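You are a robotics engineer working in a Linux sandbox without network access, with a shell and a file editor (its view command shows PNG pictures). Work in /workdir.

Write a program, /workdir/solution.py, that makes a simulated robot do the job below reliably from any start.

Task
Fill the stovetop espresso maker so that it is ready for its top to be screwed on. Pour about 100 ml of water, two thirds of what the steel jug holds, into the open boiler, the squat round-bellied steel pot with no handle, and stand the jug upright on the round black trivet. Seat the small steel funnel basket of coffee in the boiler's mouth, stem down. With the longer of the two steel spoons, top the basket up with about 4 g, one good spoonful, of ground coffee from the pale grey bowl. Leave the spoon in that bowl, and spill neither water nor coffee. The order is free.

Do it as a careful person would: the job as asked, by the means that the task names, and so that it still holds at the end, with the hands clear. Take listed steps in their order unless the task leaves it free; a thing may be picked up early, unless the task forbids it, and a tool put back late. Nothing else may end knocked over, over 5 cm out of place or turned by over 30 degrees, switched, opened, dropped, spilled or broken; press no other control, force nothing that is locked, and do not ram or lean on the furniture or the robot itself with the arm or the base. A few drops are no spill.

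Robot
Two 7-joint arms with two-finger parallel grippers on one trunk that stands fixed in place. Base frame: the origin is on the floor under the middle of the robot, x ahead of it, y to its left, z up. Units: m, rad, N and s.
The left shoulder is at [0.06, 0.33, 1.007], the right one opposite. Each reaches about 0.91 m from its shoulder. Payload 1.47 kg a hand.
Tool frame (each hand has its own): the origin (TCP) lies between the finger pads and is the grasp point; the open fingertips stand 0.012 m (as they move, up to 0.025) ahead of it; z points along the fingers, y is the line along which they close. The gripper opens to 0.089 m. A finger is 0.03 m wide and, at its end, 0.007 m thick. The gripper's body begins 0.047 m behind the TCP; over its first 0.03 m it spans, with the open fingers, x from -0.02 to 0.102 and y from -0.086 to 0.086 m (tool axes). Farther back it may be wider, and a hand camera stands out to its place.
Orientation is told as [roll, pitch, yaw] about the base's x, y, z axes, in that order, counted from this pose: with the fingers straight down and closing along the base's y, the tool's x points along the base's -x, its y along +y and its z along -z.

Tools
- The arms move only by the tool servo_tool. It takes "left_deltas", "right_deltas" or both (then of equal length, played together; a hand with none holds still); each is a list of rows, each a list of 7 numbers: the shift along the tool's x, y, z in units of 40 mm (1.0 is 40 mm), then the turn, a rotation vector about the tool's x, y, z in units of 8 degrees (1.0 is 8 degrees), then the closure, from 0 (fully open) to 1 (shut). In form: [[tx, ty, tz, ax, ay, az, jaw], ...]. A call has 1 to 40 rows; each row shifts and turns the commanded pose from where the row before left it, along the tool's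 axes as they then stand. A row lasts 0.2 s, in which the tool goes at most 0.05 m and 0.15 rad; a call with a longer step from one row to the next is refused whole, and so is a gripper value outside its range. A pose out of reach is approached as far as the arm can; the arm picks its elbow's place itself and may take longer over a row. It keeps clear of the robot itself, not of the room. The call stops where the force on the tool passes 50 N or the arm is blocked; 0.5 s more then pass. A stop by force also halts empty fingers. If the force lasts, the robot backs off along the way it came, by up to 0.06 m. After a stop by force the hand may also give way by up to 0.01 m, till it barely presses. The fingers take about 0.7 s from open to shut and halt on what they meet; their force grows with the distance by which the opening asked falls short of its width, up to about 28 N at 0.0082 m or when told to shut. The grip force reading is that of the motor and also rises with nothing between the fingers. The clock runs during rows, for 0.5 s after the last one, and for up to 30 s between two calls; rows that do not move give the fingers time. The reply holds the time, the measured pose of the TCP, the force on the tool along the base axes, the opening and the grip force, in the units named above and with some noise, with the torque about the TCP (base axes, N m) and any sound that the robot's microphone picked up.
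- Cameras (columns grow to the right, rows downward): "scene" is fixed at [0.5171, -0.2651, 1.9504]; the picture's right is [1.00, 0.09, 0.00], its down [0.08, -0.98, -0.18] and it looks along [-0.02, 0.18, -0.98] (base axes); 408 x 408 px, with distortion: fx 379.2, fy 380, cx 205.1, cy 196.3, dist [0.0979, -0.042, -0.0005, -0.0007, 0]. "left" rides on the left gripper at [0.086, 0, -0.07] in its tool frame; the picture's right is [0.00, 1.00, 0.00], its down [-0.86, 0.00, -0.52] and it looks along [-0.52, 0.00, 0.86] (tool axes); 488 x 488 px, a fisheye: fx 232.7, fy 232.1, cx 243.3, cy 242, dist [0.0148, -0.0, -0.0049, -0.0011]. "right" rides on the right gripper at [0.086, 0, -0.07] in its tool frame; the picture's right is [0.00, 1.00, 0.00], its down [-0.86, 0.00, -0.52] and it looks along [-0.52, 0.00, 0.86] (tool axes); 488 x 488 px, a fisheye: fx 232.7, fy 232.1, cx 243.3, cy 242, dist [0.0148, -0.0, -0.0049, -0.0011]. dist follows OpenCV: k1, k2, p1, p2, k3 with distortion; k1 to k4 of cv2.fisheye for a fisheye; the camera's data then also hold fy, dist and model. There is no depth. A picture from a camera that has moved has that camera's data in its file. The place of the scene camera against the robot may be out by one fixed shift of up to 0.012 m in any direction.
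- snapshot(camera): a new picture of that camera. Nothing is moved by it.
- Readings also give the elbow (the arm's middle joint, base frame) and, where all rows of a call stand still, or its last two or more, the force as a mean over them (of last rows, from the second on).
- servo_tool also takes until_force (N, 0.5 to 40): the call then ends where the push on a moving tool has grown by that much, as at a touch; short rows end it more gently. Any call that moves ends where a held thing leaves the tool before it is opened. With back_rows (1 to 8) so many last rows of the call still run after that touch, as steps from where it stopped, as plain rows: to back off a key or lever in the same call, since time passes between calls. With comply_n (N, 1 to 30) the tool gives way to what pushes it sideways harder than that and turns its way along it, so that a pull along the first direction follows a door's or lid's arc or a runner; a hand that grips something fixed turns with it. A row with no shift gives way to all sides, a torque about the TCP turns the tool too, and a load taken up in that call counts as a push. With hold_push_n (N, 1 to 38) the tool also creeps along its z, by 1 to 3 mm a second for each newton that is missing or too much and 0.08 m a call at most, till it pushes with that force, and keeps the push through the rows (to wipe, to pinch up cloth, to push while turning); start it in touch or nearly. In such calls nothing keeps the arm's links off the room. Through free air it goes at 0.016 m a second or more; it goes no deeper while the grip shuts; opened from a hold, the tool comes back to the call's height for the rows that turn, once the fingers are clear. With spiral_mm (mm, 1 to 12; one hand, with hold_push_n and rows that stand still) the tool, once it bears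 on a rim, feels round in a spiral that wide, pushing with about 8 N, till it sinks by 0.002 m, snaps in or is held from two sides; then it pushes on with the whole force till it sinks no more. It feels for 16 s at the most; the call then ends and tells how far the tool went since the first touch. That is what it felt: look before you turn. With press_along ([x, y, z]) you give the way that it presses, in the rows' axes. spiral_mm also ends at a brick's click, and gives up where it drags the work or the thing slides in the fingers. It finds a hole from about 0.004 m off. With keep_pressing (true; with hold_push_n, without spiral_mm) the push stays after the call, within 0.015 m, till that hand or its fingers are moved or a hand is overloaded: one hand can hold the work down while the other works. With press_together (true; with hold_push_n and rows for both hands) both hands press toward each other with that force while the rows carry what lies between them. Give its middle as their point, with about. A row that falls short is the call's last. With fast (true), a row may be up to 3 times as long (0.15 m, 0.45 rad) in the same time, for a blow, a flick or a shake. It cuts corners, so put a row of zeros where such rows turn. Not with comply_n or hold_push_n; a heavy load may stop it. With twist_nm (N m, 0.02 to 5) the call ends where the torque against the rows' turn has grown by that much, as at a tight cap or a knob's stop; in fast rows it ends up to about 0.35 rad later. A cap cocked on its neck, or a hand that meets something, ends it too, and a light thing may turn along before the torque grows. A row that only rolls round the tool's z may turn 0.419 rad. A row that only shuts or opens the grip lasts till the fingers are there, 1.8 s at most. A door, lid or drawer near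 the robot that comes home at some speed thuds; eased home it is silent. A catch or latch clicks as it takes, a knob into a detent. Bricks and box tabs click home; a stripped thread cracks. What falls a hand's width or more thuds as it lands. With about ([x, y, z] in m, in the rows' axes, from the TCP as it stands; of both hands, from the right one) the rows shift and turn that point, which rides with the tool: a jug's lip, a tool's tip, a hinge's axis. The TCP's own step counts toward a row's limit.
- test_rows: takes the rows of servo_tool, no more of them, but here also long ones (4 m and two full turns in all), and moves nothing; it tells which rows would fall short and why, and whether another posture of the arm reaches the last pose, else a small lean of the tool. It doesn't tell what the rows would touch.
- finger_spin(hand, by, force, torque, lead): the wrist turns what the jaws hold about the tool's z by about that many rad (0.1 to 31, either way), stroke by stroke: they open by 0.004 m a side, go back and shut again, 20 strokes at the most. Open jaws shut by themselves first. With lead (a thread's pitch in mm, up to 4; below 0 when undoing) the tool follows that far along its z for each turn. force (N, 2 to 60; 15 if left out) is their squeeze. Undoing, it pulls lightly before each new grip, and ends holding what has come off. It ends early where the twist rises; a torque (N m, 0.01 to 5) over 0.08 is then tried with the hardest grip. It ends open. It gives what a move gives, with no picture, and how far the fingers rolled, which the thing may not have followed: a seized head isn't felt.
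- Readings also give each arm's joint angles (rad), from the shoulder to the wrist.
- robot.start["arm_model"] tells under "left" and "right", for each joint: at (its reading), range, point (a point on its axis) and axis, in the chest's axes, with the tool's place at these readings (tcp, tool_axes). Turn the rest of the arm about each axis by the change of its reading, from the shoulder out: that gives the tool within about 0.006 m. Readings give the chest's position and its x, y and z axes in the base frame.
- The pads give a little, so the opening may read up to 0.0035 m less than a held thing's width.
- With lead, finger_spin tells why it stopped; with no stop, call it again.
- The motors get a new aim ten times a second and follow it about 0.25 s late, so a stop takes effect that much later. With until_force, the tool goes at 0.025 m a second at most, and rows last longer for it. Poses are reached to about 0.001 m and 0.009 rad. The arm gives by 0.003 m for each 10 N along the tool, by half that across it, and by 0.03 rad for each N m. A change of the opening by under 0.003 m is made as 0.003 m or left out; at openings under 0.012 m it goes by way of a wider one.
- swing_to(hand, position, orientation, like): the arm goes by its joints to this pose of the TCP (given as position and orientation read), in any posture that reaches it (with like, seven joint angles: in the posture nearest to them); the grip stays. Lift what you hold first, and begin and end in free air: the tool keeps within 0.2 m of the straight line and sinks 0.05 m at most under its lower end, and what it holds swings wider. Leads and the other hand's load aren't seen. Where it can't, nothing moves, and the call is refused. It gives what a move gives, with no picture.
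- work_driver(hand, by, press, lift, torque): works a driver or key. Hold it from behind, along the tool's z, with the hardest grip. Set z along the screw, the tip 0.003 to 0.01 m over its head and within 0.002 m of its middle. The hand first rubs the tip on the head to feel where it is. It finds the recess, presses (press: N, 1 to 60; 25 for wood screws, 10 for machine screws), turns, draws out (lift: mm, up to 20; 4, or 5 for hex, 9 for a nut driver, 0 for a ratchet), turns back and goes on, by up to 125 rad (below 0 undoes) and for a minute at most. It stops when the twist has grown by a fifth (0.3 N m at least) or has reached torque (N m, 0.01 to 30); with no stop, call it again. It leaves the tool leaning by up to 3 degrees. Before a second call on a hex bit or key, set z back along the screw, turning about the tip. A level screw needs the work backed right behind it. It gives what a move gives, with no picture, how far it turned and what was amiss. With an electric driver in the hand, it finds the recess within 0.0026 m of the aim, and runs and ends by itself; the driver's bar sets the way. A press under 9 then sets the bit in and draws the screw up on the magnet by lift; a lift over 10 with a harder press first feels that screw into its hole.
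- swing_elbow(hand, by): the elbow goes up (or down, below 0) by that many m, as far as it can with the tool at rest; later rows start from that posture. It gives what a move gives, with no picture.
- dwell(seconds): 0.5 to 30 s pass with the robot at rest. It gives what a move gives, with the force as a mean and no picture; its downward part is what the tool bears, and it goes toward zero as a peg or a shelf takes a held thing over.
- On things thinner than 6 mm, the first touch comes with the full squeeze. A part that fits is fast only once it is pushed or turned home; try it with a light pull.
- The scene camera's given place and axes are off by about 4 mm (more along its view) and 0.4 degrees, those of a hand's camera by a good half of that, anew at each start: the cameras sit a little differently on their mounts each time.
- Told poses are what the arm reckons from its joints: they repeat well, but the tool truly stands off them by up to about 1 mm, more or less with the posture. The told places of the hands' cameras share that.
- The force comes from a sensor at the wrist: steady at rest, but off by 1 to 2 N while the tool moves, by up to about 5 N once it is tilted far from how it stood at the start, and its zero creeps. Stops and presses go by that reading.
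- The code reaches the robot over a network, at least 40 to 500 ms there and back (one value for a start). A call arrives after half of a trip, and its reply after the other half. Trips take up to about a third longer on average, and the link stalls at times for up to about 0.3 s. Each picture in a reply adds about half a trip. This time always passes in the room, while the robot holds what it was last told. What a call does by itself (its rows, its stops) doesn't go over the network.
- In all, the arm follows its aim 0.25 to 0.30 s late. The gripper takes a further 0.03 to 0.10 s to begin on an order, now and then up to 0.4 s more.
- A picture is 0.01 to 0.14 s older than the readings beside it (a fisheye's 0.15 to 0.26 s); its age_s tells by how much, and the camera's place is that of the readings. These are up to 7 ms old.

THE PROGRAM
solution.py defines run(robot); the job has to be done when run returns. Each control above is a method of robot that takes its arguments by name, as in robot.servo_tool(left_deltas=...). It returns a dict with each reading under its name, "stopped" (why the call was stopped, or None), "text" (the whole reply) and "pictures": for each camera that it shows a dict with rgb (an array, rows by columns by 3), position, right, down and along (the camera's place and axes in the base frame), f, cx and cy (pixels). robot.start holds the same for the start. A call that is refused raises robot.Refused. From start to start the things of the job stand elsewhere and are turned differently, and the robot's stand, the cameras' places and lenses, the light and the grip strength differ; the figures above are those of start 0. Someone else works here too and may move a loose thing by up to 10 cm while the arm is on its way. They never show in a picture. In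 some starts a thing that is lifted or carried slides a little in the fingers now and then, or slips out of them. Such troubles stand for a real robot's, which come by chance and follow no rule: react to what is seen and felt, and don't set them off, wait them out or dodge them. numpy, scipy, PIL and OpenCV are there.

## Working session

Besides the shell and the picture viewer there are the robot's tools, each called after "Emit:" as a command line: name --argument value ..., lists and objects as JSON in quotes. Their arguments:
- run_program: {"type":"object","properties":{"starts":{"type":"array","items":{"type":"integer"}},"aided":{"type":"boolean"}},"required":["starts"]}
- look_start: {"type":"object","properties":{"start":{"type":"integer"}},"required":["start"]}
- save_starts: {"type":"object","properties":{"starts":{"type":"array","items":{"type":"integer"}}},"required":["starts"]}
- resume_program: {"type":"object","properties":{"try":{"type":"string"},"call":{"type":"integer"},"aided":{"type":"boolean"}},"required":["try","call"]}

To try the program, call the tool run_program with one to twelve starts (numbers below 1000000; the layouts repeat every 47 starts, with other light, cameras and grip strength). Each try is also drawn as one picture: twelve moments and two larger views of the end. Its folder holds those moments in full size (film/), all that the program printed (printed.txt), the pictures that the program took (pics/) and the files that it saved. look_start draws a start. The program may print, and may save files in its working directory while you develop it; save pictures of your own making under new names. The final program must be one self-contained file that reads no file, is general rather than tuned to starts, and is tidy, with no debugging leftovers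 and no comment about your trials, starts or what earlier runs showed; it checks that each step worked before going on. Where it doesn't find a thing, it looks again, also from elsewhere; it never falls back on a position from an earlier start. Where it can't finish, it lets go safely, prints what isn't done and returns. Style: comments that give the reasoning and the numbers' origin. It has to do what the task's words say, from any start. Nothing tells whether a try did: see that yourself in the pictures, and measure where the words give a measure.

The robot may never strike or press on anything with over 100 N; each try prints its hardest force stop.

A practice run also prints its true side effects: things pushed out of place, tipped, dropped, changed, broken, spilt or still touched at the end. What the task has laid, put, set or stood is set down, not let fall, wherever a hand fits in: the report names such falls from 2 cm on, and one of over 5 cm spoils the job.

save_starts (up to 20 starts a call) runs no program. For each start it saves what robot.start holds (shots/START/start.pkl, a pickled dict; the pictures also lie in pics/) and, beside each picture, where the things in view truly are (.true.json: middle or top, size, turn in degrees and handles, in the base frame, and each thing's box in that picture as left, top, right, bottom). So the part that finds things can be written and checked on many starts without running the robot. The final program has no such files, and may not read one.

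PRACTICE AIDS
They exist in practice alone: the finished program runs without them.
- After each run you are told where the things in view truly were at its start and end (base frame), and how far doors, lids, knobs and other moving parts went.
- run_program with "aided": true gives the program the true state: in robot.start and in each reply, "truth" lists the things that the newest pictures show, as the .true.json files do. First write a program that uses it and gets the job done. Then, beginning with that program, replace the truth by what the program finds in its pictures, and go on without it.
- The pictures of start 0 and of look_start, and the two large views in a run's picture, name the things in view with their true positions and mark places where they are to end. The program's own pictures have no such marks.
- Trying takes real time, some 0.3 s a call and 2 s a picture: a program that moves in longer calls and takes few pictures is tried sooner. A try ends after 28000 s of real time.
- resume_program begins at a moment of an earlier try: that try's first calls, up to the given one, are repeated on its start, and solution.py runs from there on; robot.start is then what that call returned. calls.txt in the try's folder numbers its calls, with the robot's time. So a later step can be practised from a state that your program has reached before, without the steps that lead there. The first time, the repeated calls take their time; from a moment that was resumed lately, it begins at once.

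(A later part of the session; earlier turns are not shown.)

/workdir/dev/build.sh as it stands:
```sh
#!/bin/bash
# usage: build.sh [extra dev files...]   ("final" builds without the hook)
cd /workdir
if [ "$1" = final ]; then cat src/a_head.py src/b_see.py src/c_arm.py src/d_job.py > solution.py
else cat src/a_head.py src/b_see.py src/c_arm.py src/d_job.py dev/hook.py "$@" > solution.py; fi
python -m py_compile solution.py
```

```bash
cd /workdir && wc -l src/*.py dev/hook.py dev/fake.py dev/build.sh && cat src/a_head.py src/b_see.py
```

```text
  105 src/a_head.py
   69 src/b_see.py
  146 src/c_arm.py
  449 src/d_job.py
   51 dev/hook.py
   85 dev/fake.py
    6 dev/build.sh
  911 total
"""Fill a stovetop espresso maker: water, funnel basket, one spoonful of coffee.

The hand cameras find every thing by its known outline. Each move is chosen from
several candidates, tried first on a model of the arm. Units: m, rad, N, s.
"""
from collections import namedtuple

import cv2
import numpy as np
from scipy.optimize import least_squares
from scipy.spatial.transform import Rotation

DEG = np.pi / 180
X, Y, Z = np.eye(3)

# Heights above the floor and sizes of the things, measured on this kitchen.
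COUNTER = 0.910
HOB = 0.912
JUG_RIM = 1.020
BOILER_RIM = 0.979
BASKET_RIM = 0.972      # standing on its stem
SEATED_RIM = 0.981      # lying on the boiler's rim
BOWL_RIM = 0.972
TRIVET_TOP = 0.928
SPOON_RIM = 0.926       # the edge of its head, as it lies on the hob

# Each thing as upright cylinders to keep clear of: offset along its heading, radius, top.
BULK = {
    'jug': [(0, 0.046, JUG_RIM), (0.062, 0.022, JUG_RIM - 0.01)],
    'boiler': [(0, 0.036, SEATED_RIM), (0, 0.052, 0.955)],
    'basket': [(0, 0.035, BASKET_RIM)],
    'bowl': [(0, 0.066, BOWL_RIM)],
    'trivet': [(0, 0.096, TRIVET_TOP)],
    'spoon': [(s, 0.025, 0.930) for s in (0, -0.045, -0.09, -0.135)],
}


class Setback(Exception):
    """A step did not go as it should; it may be tried again."""


# ---------------------------------------------------------------- poses (4 x 4)

def turn(axis, angle):
    return Rotation.from_rotvec(axis * angle).as_matrix()


def heading(bearing):
    return np.array([np.cos(bearing), np.sin(bearing), 0])


def bearing_of(vector):
    return np.arctan2(vector[1], vector[0])


def wrap(angle):
    return (angle + np.pi) % (2 * np.pi) - np.pi


def pose(position, axes=np.eye(3)):
    result = np.eye(4)
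    result[:3, :3], result[:3, 3] = axes, position
    return result


def shifted(frame, shift):
    return pose(frame[:3, 3] + shift, frame[:3, :3])


def at_height(frame, height):
    return shifted(frame, Z * (height - frame[2, 3]))


def hand(bearing, lean=0.0, side=0.0):
    """Axes of a hand that points down, with its camera on the side of `bearing`.

    `lean` swings the fingertips toward that bearing, `side` to the left of it.
    """
    return turn(Z, bearing) @ turn(X, side) @ turn(Y, -lean) @ np.diag([1.0, -1.0, -1.0])


def blend(first, second, share):
    """The poses `share` of the way between two stacks of poses."""
    between = Rotation.from_matrix(first[..., :3, :3].swapaxes(-1, -2) @ second[..., :3, :3])
    result = first + (second - first) * share
    result[..., :3, :3] = first[..., :3, :3] @ Rotation.from_rotvec(between.as_rotvec() * share).as_matrix()
    return result


def apart(first, second):
    """Distance and angle between poses."""
    cosine = ((first[..., :3, :3] * second[..., :3, :3]).sum((-1, -2)) - 1) / 2
    return np.linalg.norm(first[..., :3, 3] - second[..., :3, 3], axis=-1), np.arccos(np.clip(cosine, -1, 1))


def ways(start, end):
    """Two routes from pose to pose, turning about the vertical either way round.

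    The last joint cannot make a full turn, so often only one of them works.
    """
    angle = wrap(bearing_of(end[:3, 1]) - bearing_of(start[:3, 1]))
    untwisted = pose(end[:3, 3], turn(Z, -angle) @ end[:3, :3])
    steps = [(share, blend(start, untwisted, share)) for share in (0.25, 0.5, 0.75, 1.0)]
    return [[pose(step[:3, 3], turn(Z, whole * share) @ step[:3, :3]) for share, step in steps]
            for whole in (angle, angle - np.copysign(2 * np.pi, angle))]


# ---------------------------------------------------------------- seeing

class View:
    """A hand camera's picture, with its place corrected by the measured `mount` error."""

    def __init__(self, picture, mount):
        self.rgb = np.ascontiguousarray(picture['rgb'])
        axes = Rotation.from_matrix([picture['right'], picture['down'], picture['along']]).as_matrix()
        self.position = np.array(picture['position']) + mount[:3] @ axes
        self.axes = Rotation.from_rotvec(mount[3:]).as_matrix() @ axes
        self.focal = np.array([picture['f'], picture['fy']])
        self.centre = np.array([picture['cx'], picture['cy']])
        self.lens = np.r_[np.array(picture['dist'])[3::-1], 1]

    def pixels(self, points):
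        """Where points appear in the fisheye picture."""
        seen = (points - self.position) @ self.axes.T
        across = np.hypot(seen[..., 0], seen[..., 1]) + 1e-9
        angle = np.arctan2(across, seen[..., 2])
        return seen[..., :2] * (angle * np.polyval(self.lens, angle ** 2) / across)[..., None] * self.focal + self.centre

    def sample(self, points):
        """The colours at a grid of points."""
        return cv2.remap(self.rgb, self.pixels(points).astype(np.float32), None, cv2.INTER_CUBIC)


def sheet(frame, reach, step):
    """A square grid of points in a frame's x-y plane; columns go along x, rows along y."""
    ticks = np.arange(-round(reach / step), round(reach / step) + 1) * step
    return frame[:3, 3] + ticks[None, :, None] * frame[:3, 0] + ticks[:, None, None] * frame[:3, 1]


def mount_error(pictures):
    """How a hand camera really sits: the shift and turn that make its views of the counter agree."""
    views = [View(picture, np.zeros(6)) for picture in pictures]
    step, reach = 0.001, 0.25
    marks = []
    for view in views:
        centre = np.r_[view.position[:2], COUNTER]
        flat = cv2.cvtColor(view.sample(sheet(pose(centre), reach, step)), cv2.COLOR_RGB2GRAY)
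        spots, looks = cv2.SIFT_create(1500, contrastThreshold=0.02).detectAndCompute(flat, None)
        # OpenCV's SIFT reports its spots a quarter of a pixel too far along both axes.
        points = np.array([centre + np.r_[(np.array(spot.pt) - 0.25) * step - reach, 0] for spot in spots])
        marks.append((points, looks / np.linalg.norm(looks, axis=1, keepdims=True)))
    pairs = []
    for i, (points, looks) in enumerate(marks):
        for j, (others, other_looks) in enumerate(marks[:i]):
            likeness = looks @ other_looks.T * (np.linalg.norm(points[:, None] - others, axis=2) < 0.02)
            best = likeness.argmax(1)
            sure = (likeness.max(1) > 0.94) & (likeness.argmax(0)[best] == np.arange(len(best)))
            pairs.append([(k, (spots - views[k].position) @ views[k].axes.T)
                          for k, spots in ((i, points[sure]), (j, others[best[sure]]))])

    def misses(mount):
        def landing(index, rays):
            view = View(pictures[index], mount)
            rays = rays @ view.axes
            return view.position[:2] + rays[:, :2] * (COUNTER - view.position[2]) / rays[:, 2:]
        return np.concatenate([(landing(*first) - landing(*second)).ravel() for first, second in pairs])

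    def costs(mount):
        # Misses count less beyond 0.5 mm (speckles off the counter's plane, wrong pairs);
        # the error itself is expected to be some 2 mm and 4 mrad.
        miss = misses(mount) / 0.0005
        return np.r_[miss / (1 + miss ** 2) ** 0.25, mount[:3] / 0.002, mount[3:] / 0.004]

    return least_squares(costs, np.zeros(6), x_scale=1e-3).x
```

```bash
cd /workdir && cat src/c_arm.py
```

```text
# ---------------------------------------------------------------- the arms

class Arm:
    """One arm: its newest readings, a model of its joints, and smooth moves."""

    def __init__(self, robot, side):
        self.robot, self.side, self.reply = robot, side, robot.start
        self.outward = 1 if side == 'left' else -1
        self.jaw = 0.0
        self.mount = np.zeros(6)
        model = robot.start['arm_model'][side]
        chest, axes = np.array(robot.start['chest position']), np.array(robot.start['chest axes'])
        self.rest = np.array(model['at'])
        self.low, self.high = np.array(model['range']).T
        self.points = chest + np.array(model['point']) @ axes
        self.axes = np.array(model['axis']) @ axes
        self.axes /= np.linalg.norm(self.axes, axis=1, keepdims=True)
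        self.crosses = [np.cross(np.eye(3), axis) for axis in self.axes]
        self.tool = pose(chest + np.array(model['tcp']) @ axes,
                         Rotation.from_matrix((np.array(model['tool_axes']) @ axes).T).as_matrix())
        self.shoulder = self.points[0]

    def read(self, name):
        return np.array(self.reply[f'{self.side}_{name}'], float)

    @property
    def now(self):
        axes = Rotation.from_euler('xyz', self.read('orientation')).as_matrix() @ hand(np.pi)
        return pose(self.read('position'), axes)

    @property
    def gap(self):
        return float(self.read('finger_gap'))

    def away(self, point):
        """The bearing from the shoulder to a point."""
        return bearing_of(point[:2] - self.shoulder[:2])

    # ---- the model; all of it takes stacks of joint angles

    def chain(self, angles):
        """The tool's pose, and each joint's place and axis."""
        count = len(angles)
        spin, shift = np.tile(np.eye(3), (count, 1, 1)), np.zeros((count, 3))
        points, axes = np.empty((2, count, 7, 3))
        for i, cross in enumerate(self.crosses):
            change = (angles[:, i] - self.rest[i])[:, None, None]
            points[:, i], axes[:, i] = spin @ self.points[i] + shift, spin @ self.axes[i]
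            spin = spin @ (np.eye(3) + np.sin(change) * cross + (1 - np.cos(change)) * (cross @ cross))
            shift = points[:, i] - spin @ self.points[i]
        moved = np.tile(np.eye(4), (count, 1, 1))
        moved[:, :3, :3], moved[:, :3, 3] = spin, shift
        return moved @ self.tool, points, axes

    def follow(self, angles, goals, rounds):
        """Go to the goals with the least motion of the joints, as the robot's servo does."""
        for _ in range(rounds):
            tools, points, axes = self.chain(angles)
            twist = Rotation.from_matrix(goals[:, :3, :3] @ tools[:, :3, :3].swapaxes(1, 2)).as_rotvec()
            error = np.hstack([goals[:, :3, 3] - tools[:, :3, 3], twist])
            rates = np.concatenate([np.cross(axes, tools[:, None, :3, 3] - points), axes], 2)
            step = (rates @ np.linalg.solve(rates.swapaxes(1, 2) @ rates + 1e-4 * np.eye(6), error[..., None]))[..., 0]
            angles = angles + step / np.maximum(1, np.abs(step).max(1, keepdims=True) / 0.5)
        return angles

    def postures(self, goals):
        """Five postures for each goal, with the elbow up and more or less to one side."""
        sense = np.sign(self.axes[0, 2])
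        seeds = [[sense * self.away(goal[:3, 3]) - swivel, 0.4, swivel, 1.4, 0, 1.3,
                  -sense * wrap(bearing_of(goal[:3, 1]) + np.pi / 2 - self.away(goal[:3, 3]))]
                 for goal in goals for swivel in (0, -0.5, 0.5, -1.1, 1.1)]
        return wrap(self.follow(np.array(seeds), np.repeat(goals, 5, 0), 14))

    def balls(self, angles, gap, load=()):
        """The hand, its load and the forearm as spheres (x, y, z, radius), fingertips first."""
        tools, points, _ = self.chain(angles)
        fingers = [(0, side * y, z, radius) for y, z, radius in (
            (gap / 2 + 0.004, 0.005, 0.016), (gap / 2 + 0.016, -0.025, 0.02),
            (gap / 4 + 0.043, -0.06, 0.021), (0.025, -0.068, 0.022)) for side in (1, -1)]
        body = [(0, 0, -0.112, 0.058), (0, 0, -0.19, 0.05), (0.086, 0, -0.082, 0.027)]
        held = np.array(fingers + body + list(load))
        links = [points[:, 3] + (points[:, 4] - points[:, 3]) * share for share in (0, 0.35, 0.7, 1)]
        centres = np.concatenate([held[:, :3] @ tools[:, :3, :3].swapaxes(1, 2) + tools[:, None, :3, 3],
                                  np.stack(links, 1)], 1)
        radii = np.tile(np.r_[held[:, 3], [0.07] * 4], (len(angles), 1))
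        return np.concatenate([centres, radii[..., None]], 2)

    # ---- real moves

    def move(self, route, speed=0.2, spin=0.6, jaw=None, **stops):
        """Go through these poses, easing in and out. Tells whether the move was stopped."""
        self.jaw = self.jaw if jaw is None else jaw
        route = np.array([self.now, *route])
        distance, angle = apart(route[:-1], route[1:])
        clock = np.r_[0, np.cumsum(np.maximum(distance / speed, angle / spin) + 1e-6)]
        # A row lasts 0.2 s; the first and last two are shorter steps.
        count = int(np.ceil(clock[-1] / 0.2)) + (2 if clock[-1] > 0.2 else 0)
        pace = np.minimum(np.minimum(np.arange(1, count + 1), np.arange(count, 0, -1)), 3)
        rows, before = [], route[0]
        for place in np.interp(np.cumsum(pace) / pace.sum() * clock[-1], clock, np.arange(len(route))):
            leg = min(int(place), len(route) - 2)
            after = blend(route[leg], route[leg + 1], place - leg)
            step = np.linalg.solve(before, after)
            rows.append([*step[:3, 3] / 0.04, *Rotation.from_matrix(step[:3, :3]).as_rotvec() / (8 * DEG), self.jaw])
            before = after
        for batch in np.array_split(np.array(rows), int(np.ceil(count / 40))):
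            self.reply = self.robot.servo_tool(**{f'{self.side}_deltas': batch.tolist()}, **stops)
            if self.reply['stopped']:
                return True
        return False

    def go(self, route, **pace):
        """A move through free air, which has to arrive."""
        if self.move(route, **pace):
            raise Setback(f'the {self.side} hand was stopped: {self.reply["stopped"]}')
        distance, angle = apart(self.now, route[-1])
        if distance > 0.008 or angle > 0.05:
            raise Setback(f'the {self.side} hand fell short')

    def feel(self, goal, force, speed=0.012):
        """Creep toward a goal till the push has grown by `force`. Tells whether it touched."""
        return self.move([goal], speed=speed, until_force=force)

    def grip(self, jaw):
        self.jaw = jaw
        self.reply = self.robot.servo_tool(**{f'{self.side}_deltas': [[0] * 6 + [jaw]]})

    def swing(self, goal, angles):
        orientation = Rotation.from_matrix(goal[:3, :3] @ hand(np.pi).T).as_euler('xyz')
        try:
            self.reply = self.robot.swing_to(hand=self.side, position=goal[:3, 3].tolist(),
                                             orientation=orientation.tolist(), like=angles.tolist())
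        except self.robot.Refused as refusal:
            raise Setback(f'the {self.side} arm would not swing: {refusal}')
        if self.reply['stopped']:
            raise Setback(f'the {self.side} arm was stopped: {self.reply["stopped"]}')

    def lift_force(self, seconds=0.5):
        """The upward force on the hand at rest."""
        self.reply = self.robot.dwell(seconds=seconds)
        return self.read('mean force')[2]

    def picture(self):
        return self.robot.snapshot(camera=self.side)['pictures'][self.side]
```

```bash
cd /workdir && cat src/d_job.py
```

```text
# ---------------------------------------------------------------- the job

Option = namedtuple('Option', 'cost route note', defaults=[None])
Plan = namedtuple('Plan', 'cost route note angles')

OPEN_GAP = 0.089
# The opening of the shut fingers when they hold each thing.
HELD_GAP = {'jug': (0.070, 0.086), 'basket': (0.058, 0.073), 'spoon': (0.003, 0.018)}
# From this height up, a hand's joints may swing it about over everything on the counter.
SAFE_HEIGHT = 1.13

# Where the left hand looks over the counter from (x, y, z, bearing, lean); the right hand mirrors it.
# The views differ in place, bearing and lean, so that they also show how the camera sits.
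SURVEY = [(0.42, 0.27, 1.16, -100 * DEG, 10 * DEG), (0.54, 0.14, 1.18, -15 * DEG, 30 * DEG),
          (0.37, 0.20, 1.13, 25 * DEG, 10 * DEG)]

# The jug is held from above, its rim just under the palm (0.047 behind the TCP), so that the
# pads bear close to its centre of mass. Held higher or by the handle it swivels and spills.
JUG_GRIP_HEIGHT = JUG_RIM - 0.047
# It may still swivel by up to 12 degrees, till the rim meets the palm. This is its spout half way.
SPOUT = np.array([-0.038, 0, -0.047])
JUG_BALLS = [(*(0.03 * heading(a * 60 * DEG))[:2], 0.055, 0.016) for a in range(6)] + [(0.06, 0, 0, 0.03)]
WATER_ML = 100
NEWTON_PER_ML = 0.00981

BASKET_BALLS = [(0, 0, 0.02, 0.035), (0, 0, 0.065, 0.012)]

# The spoon's frame lies in the middle of its head, x toward the tip.
SPOON_JAW = 0.7
SPOON_GRIP_BACK = 0.095


class Job:
    def __init__(self, robot):
        self.robot = robot
        self.left, self.right = Arm(robot, 'left'), Arm(robot, 'right')
        self.things = {}    # name: pose of its rim, for what stands about
        self.held = {}      # arm: (name, the hand's pose when it took it)

    def other(self, arm):
        return self.left if arm is self.right else self.right

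    # ---- planning

    def clearances(self, arm, balls, touching, avoid):
        """For stacks of spheres, the least distance to each obstacle."""
        centres, radii = balls[..., :3], balls[..., 3]
        gaps, far = [], 0
        for name, thing in self.things.items():
            for offset, radius, top in BULK[name]:
                middle = thing[:2, 3] + offset * thing[:2, 0]
                far = max(far, middle[0] + radius)
                if name not in touching:
                    aside = np.linalg.norm(centres[..., :2] - middle, axis=-1) - radius
                    above = centres[..., 2] - top
                    gaps.append(np.hypot(aside.clip(0), above.clip(0)) + np.maximum(aside, above).clip(None, 0) - radii)
        # Jars and pans stand behind the things of the job; none of them is higher than 1.15.
        gaps.append(np.maximum(far + 0.1 - centres[..., 0], centres[..., 2] - 1.15) - radii)
        gaps = [gap.min(-1) for gap in gaps]
        # The fingers may go down to the counter, the rest may not.
        gaps.append((centres[..., 4:, 2] - radii[..., 4:]).min(-1) - HOB)
        other = self.other(arm)
        if avoid is None:
            avoid = other.balls(other.read('joint angles')[None], other.gap)[0]
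        between = np.min([(np.linalg.norm(centres - ball[:3], axis=-1) - radii - ball[3]).min(-1) for ball in avoid], 0)
        return np.stack(gaps + [between - 0.02], -1)

    def plans(self, arm, options, swing=False, gap=None, load=(), touching=(), avoid=None):
        """The options that the arm can follow, best first.

        With `swing` the arm first goes by its joints to the start of a route, in a posture of
        its choice; else it sets out from where it is.
        """
        if not options:
            return []
        routes, start = np.array([option.route for option in options]), arm.read('joint angles')
        if swing:
            angles = arm.postures(routes[:, 0])
            routes = np.repeat(routes, len(angles) // len(options), 0)
            trail = [start + (angles - start) * share for share in (0.2, 0.4, 0.6, 0.8, 1)]
        else:
            angles = np.tile(start, (len(options), 1))
            routes = np.concatenate([np.tile(arm.now, (len(options), 1, 1, 1)), routes], 1)
            trail = []
        first, miss = max(len(trail) - 1, 0), np.zeros(len(routes))
        if swing:
            miss = apart(arm.chain(angles)[0], routes[:, 0])[0]
        for leg in range(routes.shape[1] - 1):
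            distance, angle = apart(routes[:, leg], routes[:, leg + 1])
            count = int(max(distance.max() / 0.05, angle.max() / 0.3)) + 1
            for step in range(count):
                goals = blend(routes[:, leg], routes[:, leg + 1], (step + 1) / count)
                angles = arm.follow(angles, goals, 3)
                distance, angle = apart(arm.chain(angles)[0], goals)
                miss = np.maximum(miss, distance + 0.1 * angle)
                trail.append(angles)
        trail = np.stack(trail, 1)
        # Margins, as shares of a comfortable one. The elbow is straight at 0.4 rad, and the
        # arm gets in its own way with the elbow or the wrist folded beyond about 2.8 rad.
        low, high = arm.low + 0.05, arm.high - 0.05
        low[3], high[3], high[5] = 0.62, 2.75, 2.6
        joints = np.minimum(trail - low, high - trail).min(1) / 0.35
        able = np.flatnonzero((miss < 0.002) & (joints.min(1) > 0))
        if not len(able):
            return []
        balls = arm.balls(trail[able].reshape(-1, 7), arm.gap if gap is None else gap, load)
        room = self.clearances(arm, balls, touching, avoid).reshape(len(able), trail.shape[1], -1).min(1) / 0.03
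        margins = np.hstack([joints[able], room])
        travel = np.abs(np.diff(trail[able], axis=1, prepend=np.tile(start, (len(able), 1, 1)))).max(2).sum(1)
        # A swivelled shoulder brings the elbow down, so that counts against a route too.
        costs = ((1 - margins).clip(0) ** 2).sum(1) + 0.05 * travel + 0.1 * np.abs(trail[able, :, 2]).max(1)
        found = []
        for index, cost, margin in zip(able, costs, margins.min(1)):
            option = options[index * len(options) // len(routes)]
            if margin > 0:
                found.append(Plan(option.cost + cost, option.route, option.note, trail[index, first:]))
        return sorted(found, key=lambda plan: plan.cost)

    def plan(self, purpose, arm, options, **how):
        found = self.plans(arm, options, **how)
        if not found:
            raise Setback(f'the {arm.side} arm has no way to {purpose}')
        return found[0]

    @staticmethod
    def overhead(arm, frame, height=SAFE_HEIGHT):
        """A pose raised to `height`, and drawn in as far as the arm needs to reach it."""
        raised = at_height(frame, max(height, frame[2, 3]))
        # The wrist lies 0.26 behind the TCP and easily gets 0.66 from the shoulder.
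        wrist = raised[:3, 3] - 0.26 * raised[:3, 2] - arm.shoulder
        excess = np.hypot(*wrist[:2]) - np.sqrt(0.66 ** 2 - wrist[2] ** 2)
        return shifted(raised, -max(excess, 0) * heading(bearing_of(wrist)))

    def rise(self, arm):
        if arm.now[2, 3] < SAFE_HEIGHT - 0.01:
            arm.go([self.overhead(arm, arm.now, arm.now[2, 3] + 0.06), self.overhead(arm, arm.now)])

    def reach(self, purpose, arm, options, **how):
        """Swing an empty hand to the start of the best route, and return its plan."""
        self.rise(arm)
        plan = self.plan(purpose, arm, options, swing=True, **how)
        arm.swing(plan.route[0], plan.angles[0])
        return plan

    def park(self, arm):
        """Take a hand out to its side, clear of the counter and of the other arm's work."""
        spot = np.array([0.30, 0.48 * arm.outward, 1.22])
        if np.linalg.norm(arm.now[:3, 3] - spot) > 0.02:
            self.reach('its rest', arm, [Option(0, [pose(spot, hand(b * DEG))]) for b in range(0, 360, 30)])

    # ---- looking

    def view(self, arm):
        return View(arm.picture(), arm.mount)

    def tour(self, arm):
        """Pictures of the whole counter from a free hand."""
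        pictures = []
        for x, y, z, bearing, lean in SURVEY:
            spot = pose((x, y * arm.outward, z), hand(bearing * arm.outward, lean))
            self.rise(arm)
            for plan in self.plans(arm, [Option(0, [spot])], swing=True)[:1]:
                arm.swing(spot, plan.angles[0])
                pictures.append(arm.picture())
        return pictures

    def survey(self):
        views = []
        for arm in (self.left, self.right):
            self.park(self.other(arm))
            pictures = [self.robot.start['pictures'][arm.side]] + self.tour(arm)
            arm.mount = mount_error(pictures)
            views += [View(picture, arm.mount) for picture in pictures]
        for name in BULK:
            self.things[name] = self.find(name, views)

    def look(self, arm, name):
        """Find a thing again from where the hand is. Returns the motion from its old to its new pose."""
        old = self.things[name]
        self.things[name] = self.find(name, [self.view(arm)], old)
        return self.things[name] @ np.linalg.inv(old)

    def approach(self, arm, name, options, **how):
        """Bring an empty hand close over a thing, and return the rest of its route, aimed by a last look."""
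        for _ in range(4):
            plan = self.reach(f'the {name}', arm, options(self.things[name]), touching=[name], **how)
            arm.go([plan.route[1]], jaw=1 - how['gap'] / OPEN_GAP)
            old = self.things[name]
            motion = self.look(arm, name)
            distance, angle = apart(old, self.things[name])
            if distance < 0.015 and angle < 12 * DEG:
                return [motion @ step for step in plan.route[1:]]
        raise Setback(f'the {name} does not stay in its place')

    # ---- holding

    def take(self, arm, name):
        """Shut the fingers on a thing."""
        arm.grip(1.0)
        self.held[arm] = (name, arm.now)
        self.check_grip(arm)
        return self.things.pop(name)

    def check_grip(self, arm):
        name = self.held[arm][0]
        least, most = HELD_GAP[name]
        if not least < arm.gap < most:
            del self.held[arm]
            raise Setback(f'the {name} is not in the fingers (opening {arm.gap:.3f})')

    def carry(self, arm, route, **pace):
        arm.go(route, **pace)
        self.check_grip(arm)

    # ---- water

    def lift_jug(self):
        arm = self.right

        def options(jug):
            grip = pose((*jug[:2, 3], JUG_GRIP_HEIGHT), hand(bearing_of(jug[:, 0])))
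            return [Option(0, [self.overhead(arm, grip), shifted(grip, 0.09 * Z), grip])]

        above, grip = self.approach(arm, 'jug', options, gap=OPEN_GAP)
        arm.go([above], speed=0.05)
        # Down till the palm meets the rim. A touch higher up is a finger on the jug.
        arm.feel(shifted(grip, -0.006 * Z), 2, speed=0.025)
        if abs(arm.now[2, 3] - JUG_GRIP_HEIGHT) > 0.005:
            raise Setback('the fingers did not pass round the jug')
        arm.go([shifted(arm.now, 0.001 * Z)])
        empty = arm.lift_force()
        self.take(arm, 'jug')
        self.carry(arm, [shifted(grip, 0.02 * Z)], speed=0.05)
        weight = empty - arm.lift_force()
        print('jug weight', weight)

    def over_boiler(self, bearing, tilt, rise=0.0):
        """The hand's pose with the spout over the boiler and the jug's base toward `bearing`.

        The spout stays 0.03 above the rim, as the hand's body needs that much when it lies level,
        and 0.006 short of the middle, as the water leaves it forward.
        """
        axes = hand(bearing, tilt)
        spout = self.things['boiler'][:3, 3] + 0.006 * heading(bearing) + (0.03 + rise) * Z
        return pose(spout - axes @ SPOUT, axes)

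    def weigh(self, arm, frame, count=3):
        """The upward force at a pose. Each move leaves the sensor off by some 0.06 N, so take several."""
        forces = []
        for _ in range(count):
            arm.go([shifted(frame, 0.01 * Z), frame], speed=0.05)
            forces.append(arm.lift_force())
        print('weigh', forces)
        return np.mean(forces)

    def watch_options(self, arm, target):
        """Poses from which a hand's camera sees a point well, from all round."""
        options = []
        for around in np.arange(0, 360, 30) * DEG:
            for facing, lean, distance, slope in ((0, 50, 0.30, 45), (0, 50, 0.40, 35), (60, 20, 0.30, 50), (-60, 20, 0.30, 50)):
                axes = hand(around + np.pi + facing * DEG, lean * DEG, -np.sign(facing) * 15 * DEG)
                camera = target + distance * (np.cos(slope * DEG) * heading(around) + np.sin(slope * DEG) * Z)
                spot = pose(camera - axes @ (0.086, 0, -0.07), axes)
                options.append(Option(0, [self.overhead(arm, spot), spot], around))
        return options

    def pour(self):
        arm = self.right
        self.park(self.left)
        self.lift_jug()
        ready, steepest = 54 * DEG, 96 * DEG
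        lifted = at_height(arm.now, 1.075)
        options = []
        for bearing in arm.away(self.things['boiler'][:3, 3]) + np.arange(-120, 121, 15) * DEG:
            tilts = [self.over_boiler(bearing, tilt) for tilt in np.linspace(ready, steepest, 4)]
            for way in ways(lifted, self.over_boiler(bearing, ready, 0.06)):
                options.append(Option(0, [lifted, *way, *tilts], bearing))
        plan = self.plan('the boiler', arm, options, load=JUG_BALLS)
        bearing = plan.note
        busy = arm.balls(plan.angles[::2], arm.gap, JUG_BALLS).reshape(-1, 4)
        options = [option._replace(cost=2 * np.cos(option.note - bearing) ** 2)
                   for option in self.watch_options(self.left, self.things['boiler'][:3, 3])]
        watch = self.reach('a view of the boiler', self.left, options, avoid=busy)
        self.left.go(watch.route[1:])
        self.look(self.left, 'boiler')
        self.carry(arm, plan.route[:5], speed=0.12, spin=0.45)
        self.look(self.left, 'boiler')
        self.carry(arm, [self.over_boiler(bearing, ready)], speed=0.08)
        full = self.weigh(arm, self.over_boiler(bearing, ready), 5)
        tilt, poured = 74 * DEG, 0
        while True:
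            self.look(self.left, 'boiler')
            self.carry(arm, [self.over_boiler(bearing, t) for t in np.linspace(ready, tilt - 6 * DEG, 4)[1:]], spin=0.25)
            self.carry(arm, [self.over_boiler(bearing, tilt)], spin=0.08)
            arm.lift_force(2.0)
            self.view(arm)
            self.carry(arm, [self.over_boiler(bearing, t) for t in np.linspace(tilt, ready, 4)[1:]], spin=0.4)
            poured = (self.weigh(arm, self.over_boiler(bearing, ready)) - full) / NEWTON_PER_ML
            print('tilt', tilt / DEG, 'poured', poured)
            if poured > WATER_ML - 8 or tilt >= steepest:
                break
            tilt = min(tilt + min((WATER_ML - poured) / 10, 7) * DEG, steepest)
        self.carry(arm, [self.over_boiler(bearing, ready, 0.06)], speed=0.08)

    def stand_jug(self):
        arm = self.right

        def options():
            result = []
            middle = self.things['trivet'][:3, 3]
            for bearing in arm.away(middle) + np.arange(-90, 91, 30) * DEG:
                for short in (0, 0.02, 0.035):
                    # Leaning by half of what the jug may have swivelled stands it nearly upright.
                    down = pose(middle - short * heading(arm.away(middle)) + (JUG_GRIP_HEIGHT - COUNTER + 0.003) * Z,
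                                hand(bearing, 6 * DEG))
                    above = self.overhead(arm, down, 1.075)
                    for way in ways(arm.now, above):
                        result.append(Option(30 * short, [*way, shifted(down, 0.02 * Z), down]))
            return result

        plan = self.plan('the trivet', arm, options(), load=JUG_BALLS, touching=['trivet'])
        self.carry(arm, plan.route[:4], speed=0.15, spin=0.5)
        motion = self.look(arm, 'trivet')
        near, down = [motion @ step for step in plan.route[4:]]
        self.carry(arm, [near], speed=0.1)
        hanging = arm.lift_force()
        for _ in range(6):
            arm.feel(shifted(down, -0.012 * Z), 4)
            borne = arm.lift_force() - hanging
            print('borne', borne, arm.now[2, 3])
            if borne > 2:
                break
        arm.grip(0.0)
        del self.held[arm]
        self.things['jug'] = pose((*arm.now[:2, 3], JUG_RIM), turn(Z, bearing_of(arm.now[:, 0])))
        self.rise(arm)
        self.view(arm)
        self.park(arm)

    # ---- basket

    def seat_basket(self):
        arm = self.left
        # The fingertips, 0.0195 ahead of the TCP at this opening, reach 0.006 below the flange.
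        depth = 0.0135

        def options(basket):
            result = []
            for bearing in arm.away(basket[:3, 3]) + np.arange(-90, 91, 30) * DEG:
                grip = pose(basket[:3, 3] + depth * Z, hand(bearing))
                result.append(Option(0, [self.overhead(arm, grip), shifted(grip, 0.055 * Z), grip]))
            return result

        above, grip = self.approach(arm, 'basket', options, gap=OPEN_GAP)
        arm.go([above, grip], speed=0.06)
        for jaw in (0.16, 0.2, 0.24, 0.28):
            arm.grip(jaw)
        self.take(arm, 'basket')
        lifted = at_height(grip, BOILER_RIM + 0.09)
        self.carry(arm, [lifted], speed=0.08)
        self.view(arm)
        mouth = self.things['boiler'][:3, 3]
        options = []
        for bearing in arm.away(mouth) + np.arange(-120, 121, 30) * DEG:
            seat = pose((*mouth[:2], SEATED_RIM + depth), hand(bearing))
            for way in ways(lifted, self.overhead(arm, seat, lifted[2, 3])):
                options.append(Option(0, [*way, shifted(seat, 0.045 * Z), seat]))
        plan = self.plan('the boiler', arm, options, load=BASKET_BALLS, touching=['boiler'])
        self.carry(arm, plan.route[:4], speed=0.12, spin=0.5)
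        motion = self.look(arm, 'boiler')
        near, seat = [motion @ step for step in plan.route[4:]]
        self.carry(arm, [near], speed=0.06)
        seat = self.look(arm, 'boiler') @ seat
        arm.go([at_height(seat, near[2, 3] - 0.01)], speed=0.05)
        arm.feel(seat, 2)
        print('seat short by', arm.now[2, 3] - seat[2, 3])
        self.view(arm)
        arm.grip(0.15)
        del self.held[arm]
        arm.go([shifted(arm.now, 0.055 * Z)], speed=0.08)
        self.view(arm)

    # ---- coffee

    @staticmethod
    def spoon_grip(facing, lean, side=0.0):
        """The hand's pose in the frame of a spoon that lies flat."""
        axes = hand(facing, lean, side)
        # The fingertips' lowest corner goes down to the hob beside the handle's arch.
        corner = np.array([-0.015 * np.clip(lean / (15 * DEG), -1, 1), 0, 0.025])
        return pose((-SPOON_GRIP_BACK, 0, HOB - SPOON_RIM) - axes @ corner, axes)

    def spoon_options(self, arm, spoon, grips):
        options = []
        for cost, grip in grips:
            down = spoon @ grip
            options.append(Option(cost, [self.overhead(arm, down), self.overhead(arm, down, down[2, 3] + 0.04), down], grip))
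        return options

    def lift_spoon(self, arm, grips):
        gap = (1 - SPOON_JAW) * OPEN_GAP
        above, down = self.approach(arm, 'spoon', lambda spoon: self.spoon_options(arm, spoon, grips), gap=gap)
        arm.go([shifted(down, 0.012 * Z)], speed=0.08)
        arm.feel(shifted(down, -0.006 * Z), 3)
        arm.go([shifted(arm.now, 0.0007 * Z)])
        spoon = self.take(arm, 'spoon')
        self.in_hand = np.linalg.solve(arm.now, spoon)
        self.carry(arm, [self.overhead(arm, arm.now, arm.now[2, 3] + 0.04)], speed=0.08)
        self.view(arm)

    def spoon_balls(self):
        return [(*(self.in_hand @ (s, 0, 0, 1))[:3], radius) for s, radius in ((0.012, 0.018), (-0.012, 0.018), (-0.15, 0.015))]

    def spoon_at(self, point, bearing, pitch=0.0, roll=0.0):
        """The hand's pose for the spoon's head at a point; `pitch` lowers its tip."""
        return pose(point, turn(Z, bearing) @ turn(Y, pitch) @ turn(X, roll)) @ np.linalg.inv(self.in_hand)

    def take_spoon(self):
        good = [(cost, self.spoon_grip(0, lean * DEG)) for cost, lean in ((0.1, 30), (0, 40), (0.1, 50))]
        self.lift_spoon(self.left, good)

    def scoop(self):
        arm = self.left
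        stroke = [(0, 1.02, 0), (-0.02, 0.99, 38), (-0.012, 0.955, 38), (0.010, 0.947, 28), (0.018, 0.96, 14), (0.016, 0.985, 0), (0.005, 1.01, 0)]
        bowl = self.things['bowl'][:3, 3]
        lifted = self.overhead(arm, arm.now, arm.now[2, 3] + 1.02 - (arm.now @ self.in_hand)[2, 3])
        options = []
        for bearing in arm.away(bowl) + np.arange(-90, 91, 15) * DEG:
            route = [self.spoon_at((*bowl[:2], z) + along * heading(bearing), bearing, pitch * DEG) for along, z, pitch in stroke]
            options += [Option(0, [lifted, *way, *route[1:]], bearing) for way in ways(lifted, route[0])]
        plan = self.plan('the bowl', arm, options, load=self.spoon_balls(), touching=['bowl'])
        self.carry(arm, plan.route[:5], speed=0.15)
        motion = self.look(arm, 'bowl')
        route = [motion @ step for step in plan.route[5:]]
        self.carry(arm, route[:1], speed=0.1)
        self.carry(arm, route[1:], speed=0.03, spin=0.25)
        self.view(arm)


def run(robot):
    job = Job(robot)
    job.survey()
    job.pour()
    job.stand_jug()
    job.seat_basket()
    job.take_spoon()
    job.scoop()
```

```bash
cd /workdir && cat dev/hook.py dev/fake.py dev/build.sh; ls dev runs
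```

```text
# ================= development hook (not part of the final program)
import pickle as _pk, time as _tm, traceback as _tb
np.set_printoptions(precision=4, suppress=True, linewidth=170)
_NAMES = {'jug': 'steel milk jug', 'boiler': 'moka pot', 'basket': 'coffee funnel basket', 'bowl': 'cereal bowl', 'trivet': 'trivet', 'spoon': 'spoon'}
_TRUTH, _LOG, _T = {}, [], [0.0]
def _true(name):
    t = _TRUTH.get(_NAMES[name])
    if t is None: return None
    c = np.array(t.get('top', t.get('centre')), float); yaw = t['yaw'] * DEG
    if name == 'jug': return pose((*(c - 0.019 * heading(yaw))[:2], c[2] + 0.055), turn(Z, yaw))
    if name == 'spoon': return pose((*(c + 0.065 * heading(yaw))[:2], SPOON_RIM), turn(Z, yaw))
    return pose((*c[:2], {'boiler': BOILER_RIM, 'basket': BASKET_RIM, 'bowl': BOWL_RIM, 'trivet': TRIVET_TOP}[name]))
class _Spy:
    def __init__(s, robot):
        s.r = robot; s.start = robot.start; s.Refused = robot.Refused; s.last = robot.start; s.n = 0; s.note(robot.start)
        _LOG.append(dict(tag='start', start={k: v for k, v in robot.start.items()}))
    def note(s, r):
        for t in r.get('truth') or []: _TRUTH[t['name']] = t
    def __getattr__(s, name):
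        def call(**kw):
            r = getattr(s.r, name)(**kw); s.note(r); s.n += 1
            if name == 'snapshot':
                st = [f.name for f in _tb.extract_stack() if f.name not in ('call', 'picture', 'view', 'run', '<module>', '_run')][-3:]
                _LOG.append(dict(tag='/'.join(st), n=s.n, cam=kw['camera'], pic=r['pictures'][kw['camera']], truth=dict(_TRUTH), fresh=[t['name'] for t in r.get('truth') or []],
                                 reply={k: v for k, v in s.last.items() if k not in ('pictures', 'truth', 'text')}))
            else:
                s.last = r; _T[0] = r['time']
                if r['stopped']: print(f'   [{s.n} t={r["time"]}] stopped:', r['stopped'][:110])
            return r
        return call
def _trace(cls, names):
    for n in names:
        def wrapf(f, n=n):
            def g(self, *a, **k):
                t = _tm.time(); r = f(self, *a, **k); extra = ''
                if n == 'plan': extra = f'{a[0]}: cost {r.cost:.2f} note {np.round(r.note / DEG) if np.ndim(r.note) == 0 and r.note is not None else ""} q {r.angles[0].round(2)} -> {r.angles[-1].round(2)}'
                print(f'[{getattr(self.robot, "n", 0)} t={_T[0]:.0f}] {n} {extra} ({_tm.time() - t:.1f}s real)'); return r
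            return g
        if hasattr(cls, n): setattr(cls, n, wrapf(getattr(cls, n)))
_trace(Job, ['plan', 'survey', 'lift_jug', 'pour', 'stand_jug', 'seat_basket', 'lift_spoon', 'lay_spoon', 'take_spoon', 'scoop', 'tip_in', 'leave_spoon'])
if not hasattr(Job, 'find'):
    Job.find = lambda self, name, views, near=None: _true(name)
_run = run
def run(robot):
    spy = _Spy(robot)
    try: _run(spy)
    except Exception: print(_tb.format_exc())
    finally:
        if not getattr(robot, 'fake', False): _pk.dump(_LOG, open('log.pkl', 'wb'))
"""kinematic stand-in for the robot, to test the planning offline"""
import sys,pickle,json,copy,io,contextlib,time,numpy as np
from scipy.spatial.transform import Rotation as Rot
def load(extra=''):
    G={}; src=''.join(open(f'/workdir/src/{f}.py').read() for f in('a_head','b_see','c_arm','d_job'))+open('/workdir/dev/hook.py').read()+extra
    exec(compile(src,'prog','exec'),G); return G
def truths(s):
    T={}
    for c in('scene','left','right'):
        for t in json.load(open(f'/workdir/shots/{s}/pics/000_{c}.true.json'))['things']: T.setdefault(t['name'],t)
    return T
class Refused(Exception): pass
class Fake:
    fake=True; Refused=Refused
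    def __init__(s,G,n,rng=None):
        s.G=G; s.start=pickle.load(open(f'/workdir/shots/{n}/start.pkl','rb')); s.T=truths(n); s.t=0
        G['_TRUTH'].clear(); G['_TRUTH'].update(s.T)
        s.obj={k:G['_true'](k) for k in G['_NAMES']}
        if rng is not None:
            for tries in range(100):
                k=rng.choice(list(s.obj)); P=s.obj[k].copy(); P[:3,3]+=rng.uniform(.04,.1)*G['heading'](rng.uniform(0,7))
                if k in('jug','spoon'): P[:3,:3]=G['turn'](G['Z'],rng.uniform(0,7))
                if P[0,3]>0.3 and all(np.linalg.norm(P[:2,3]+o*P[:2,0]-Q[:2,3]-o2*Q[:2,0])>r+r2+0.03 for j,Q in s.obj.items() if j!=k for o,r,_ in G['BULK'][k] for o2,r2,_ in G['BULK'][j]):
                    s.obj[k]=P; s.moved=k; break
        s.arm={h:G['Arm'](s,h) for h in('left','right')}; s.q={h:s.arm[h].rest.copy() for h in s.arm}; s.gap={h:0.0888 for h in s.arm}; s.held={}; s.water=150; s.log=[]; s.cmd={h:s.pose(h) for h in s.arm}
    def pose(s,h): return s.arm[h].chain(s.q[h][None])[0][0]
    def reply(s,stopped=None):
        r=dict(stopped=stopped,time=round(s.t,1),text='')
        for h in s.arm:
            P=s.pose(h); r[h+'_position']=P[:3,3]; r[h+'_orientation']=Rot.from_matrix(P[:3,:3]@np.diag([-1,1,-1])).as_euler('xyz'); r[h+'_joint angles']=s.q[h].copy(); r[h+'_finger_gap']=s.gap[h]
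            f=0
            if h in s.held:
                k,rel=s.held[h]; s.obj[k]=P@rel
                if k=='jug':
                    tilt=np.degrees(np.arccos(np.clip(s.obj[k][2,2],-1,1)))-12; s.water=min(s.water,max(0,50+(78-tilt)*9)); f=-(2.21+s.water*0.00981)
                    if getattr(s,'rest',False): f=1
                if k=='basket': f=-0.55
            r[h+'_mean force']=r[h+'_contact_force']=[0,0,f]
        return r
    def servo_tool(s,until_force=None,**kw):
        h='left' if 'left_deltas' in kw else 'right'; A=s.arm[h]; stopped=None; s.rest=False
        rows=kw[h+'_deltas']; assert 1<=len(rows)<=40
        for row in rows:
            assert np.linalg.norm(row[:3])*0.04<=0.05 and np.linalg.norm(row[3:6])*np.radians(8)<=0.15,row
            C=s.cmd[h]@s.G['pose'](np.array(row[:3])*0.04,Rot.from_rotvec(np.array(row[3:6])*np.radians(8)).as_matrix()); s.t+=0.2
            if until_force:
                k=s.held.get(h,[None])[0]; low=min((C@(x,0,0.025,1))[2] for x in(-.015,.015))
                floor={None:0.973 if s.gap[h]>0.08 else C[2,3]-low+0.912,'jug':0.994 if np.linalg.norm(C[:2,3]-s.obj['trivet'][:2,3])<.08 else .976,'basket':0.9985,'spoon':C[2,3]-low+0.912}[k]
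                if C[2,3]<floor: C[2,3]=floor; stopped='touch'; s.rest=True
            s.cmd[h]=C; s.q[h]=np.clip(A.follow(s.q[h][None],C[None],4)[0],A.low,A.high)
            g=0.0888*(1-row[6])
            if h in s.held:
                if g>s.gap[h]: s.reply(); del s.held[h]; s.gap[h]=g
            else:
                s.gap[h]=g
                for k,w,off in(('jug',0.0784,0),('basket',0.0672,0),('spoon',0.01,-0.09)):
                    if g<w and np.linalg.norm((s.obj[k]@(off,0,0,1))[:3]-C[:3,3])<(0.055 if k=='jug' else 0.04): s.held[h]=(k,np.linalg.solve(C,s.obj[k])); s.gap[h]=w; break
            s.reply()
            if stopped: break
        s.t+=0.9
        return s.reply(stopped)
    def swing_to(s,hand,position,orientation,like):
        s.t+=1+abs(np.array(like)-s.q[hand]).max()/0.75; s.q[hand]=np.array(like); s.cmd[hand]=s.pose(hand); return s.reply()
    def dwell(s,seconds): s.t+=seconds+0.5; return s.reply()
    def snapshot(s,camera): s.t+=0.5; s.pics=getattr(s,'pics',0)+1; return dict(pictures=s.start['pictures'])
def trial(G,n,rng=None,verbose=False):
    F=Fake(G,n,rng); G['_LOG'].clear()
    def find(self,name,views,near=None,*a,**k):
        P=F.obj[name].copy()
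        return G['pose'](P[:3,3],G['turn'](G['Z'],G['bearing_of'](P[:,0])) if name in('jug','spoon') else np.eye(3))
    G['Job'].find=find; G['mount_error']=lambda p: np.zeros(6)
    for f in G.get('_FAKE',[]): f(F)
    out=io.StringIO()
    with contextlib.redirect_stdout(sys.stdout if verbose else out): G['run'](F)
    return F,out.getvalue()
if __name__=='__main__':
    G=load(open('/workdir/dev/fakehook.py').read() if __import__('os').path.exists('/workdir/dev/fakehook.py') else '')
    a=sys.argv[1:]; seed=None
    if a and a[0].startswith('seed'): seed=int(a.pop(0)[4:])
    ids=[int(x) for x in a] or [i for i in range(40) if i!=11]
    for n in ids:
        t=time.time(); F,out=trial(G,n,None if seed is None else np.random.default_rng(seed*100+n),verbose=len(ids)==1)
        bad=[l for l in out.split('\n') if 'Setback' in l and 'raise' not in l or 'Error' in l or 'not done' in l.lower() or 'again' in l]
        costs=[l.split('plan ')[1].split(' note')[0] for l in out.split('\n') if '] plan ' in l and float(l.split('cost ')[1].split()[0])>1.3]
        print(n,getattr(F,'moved',''),f'robot {F.t:.0f}s pics {F.pics} cpu {time.time()-t:.0f}s lifts {out.count("] lift_spoon")}',bad,costs,flush=True)
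#!/bin/bash
# usage: build.sh [extra dev files...]   ("final" builds without the hook)
cd /workdir
if [ "$1" = final ]; then cat src/a_head.py src/b_see.py src/c_arm.py src/d_job.py > solution.py
else cat src/a_head.py src/b_see.py src/c_arm.py src/d_job.py dev/hook.py "$@" > solution.py; fi
python -m py_compile solution.py
dev:
base.py
build.sh
cal.py
cam.py
e1.py
e2.py
e3.py
e4.py
e5.py
e6.py
e7.py
e8.py
e9.py
f1.py
fake.py
hook.py
k1.py
kin.py
mont.py
tab.py
v1.py
v2.py
v3.py
v4.py

runs:
003_start0
004_start16
005_start15
006_start15
007_start16
008_start16
009_start16
010_start16
011_start16
012_start16
```

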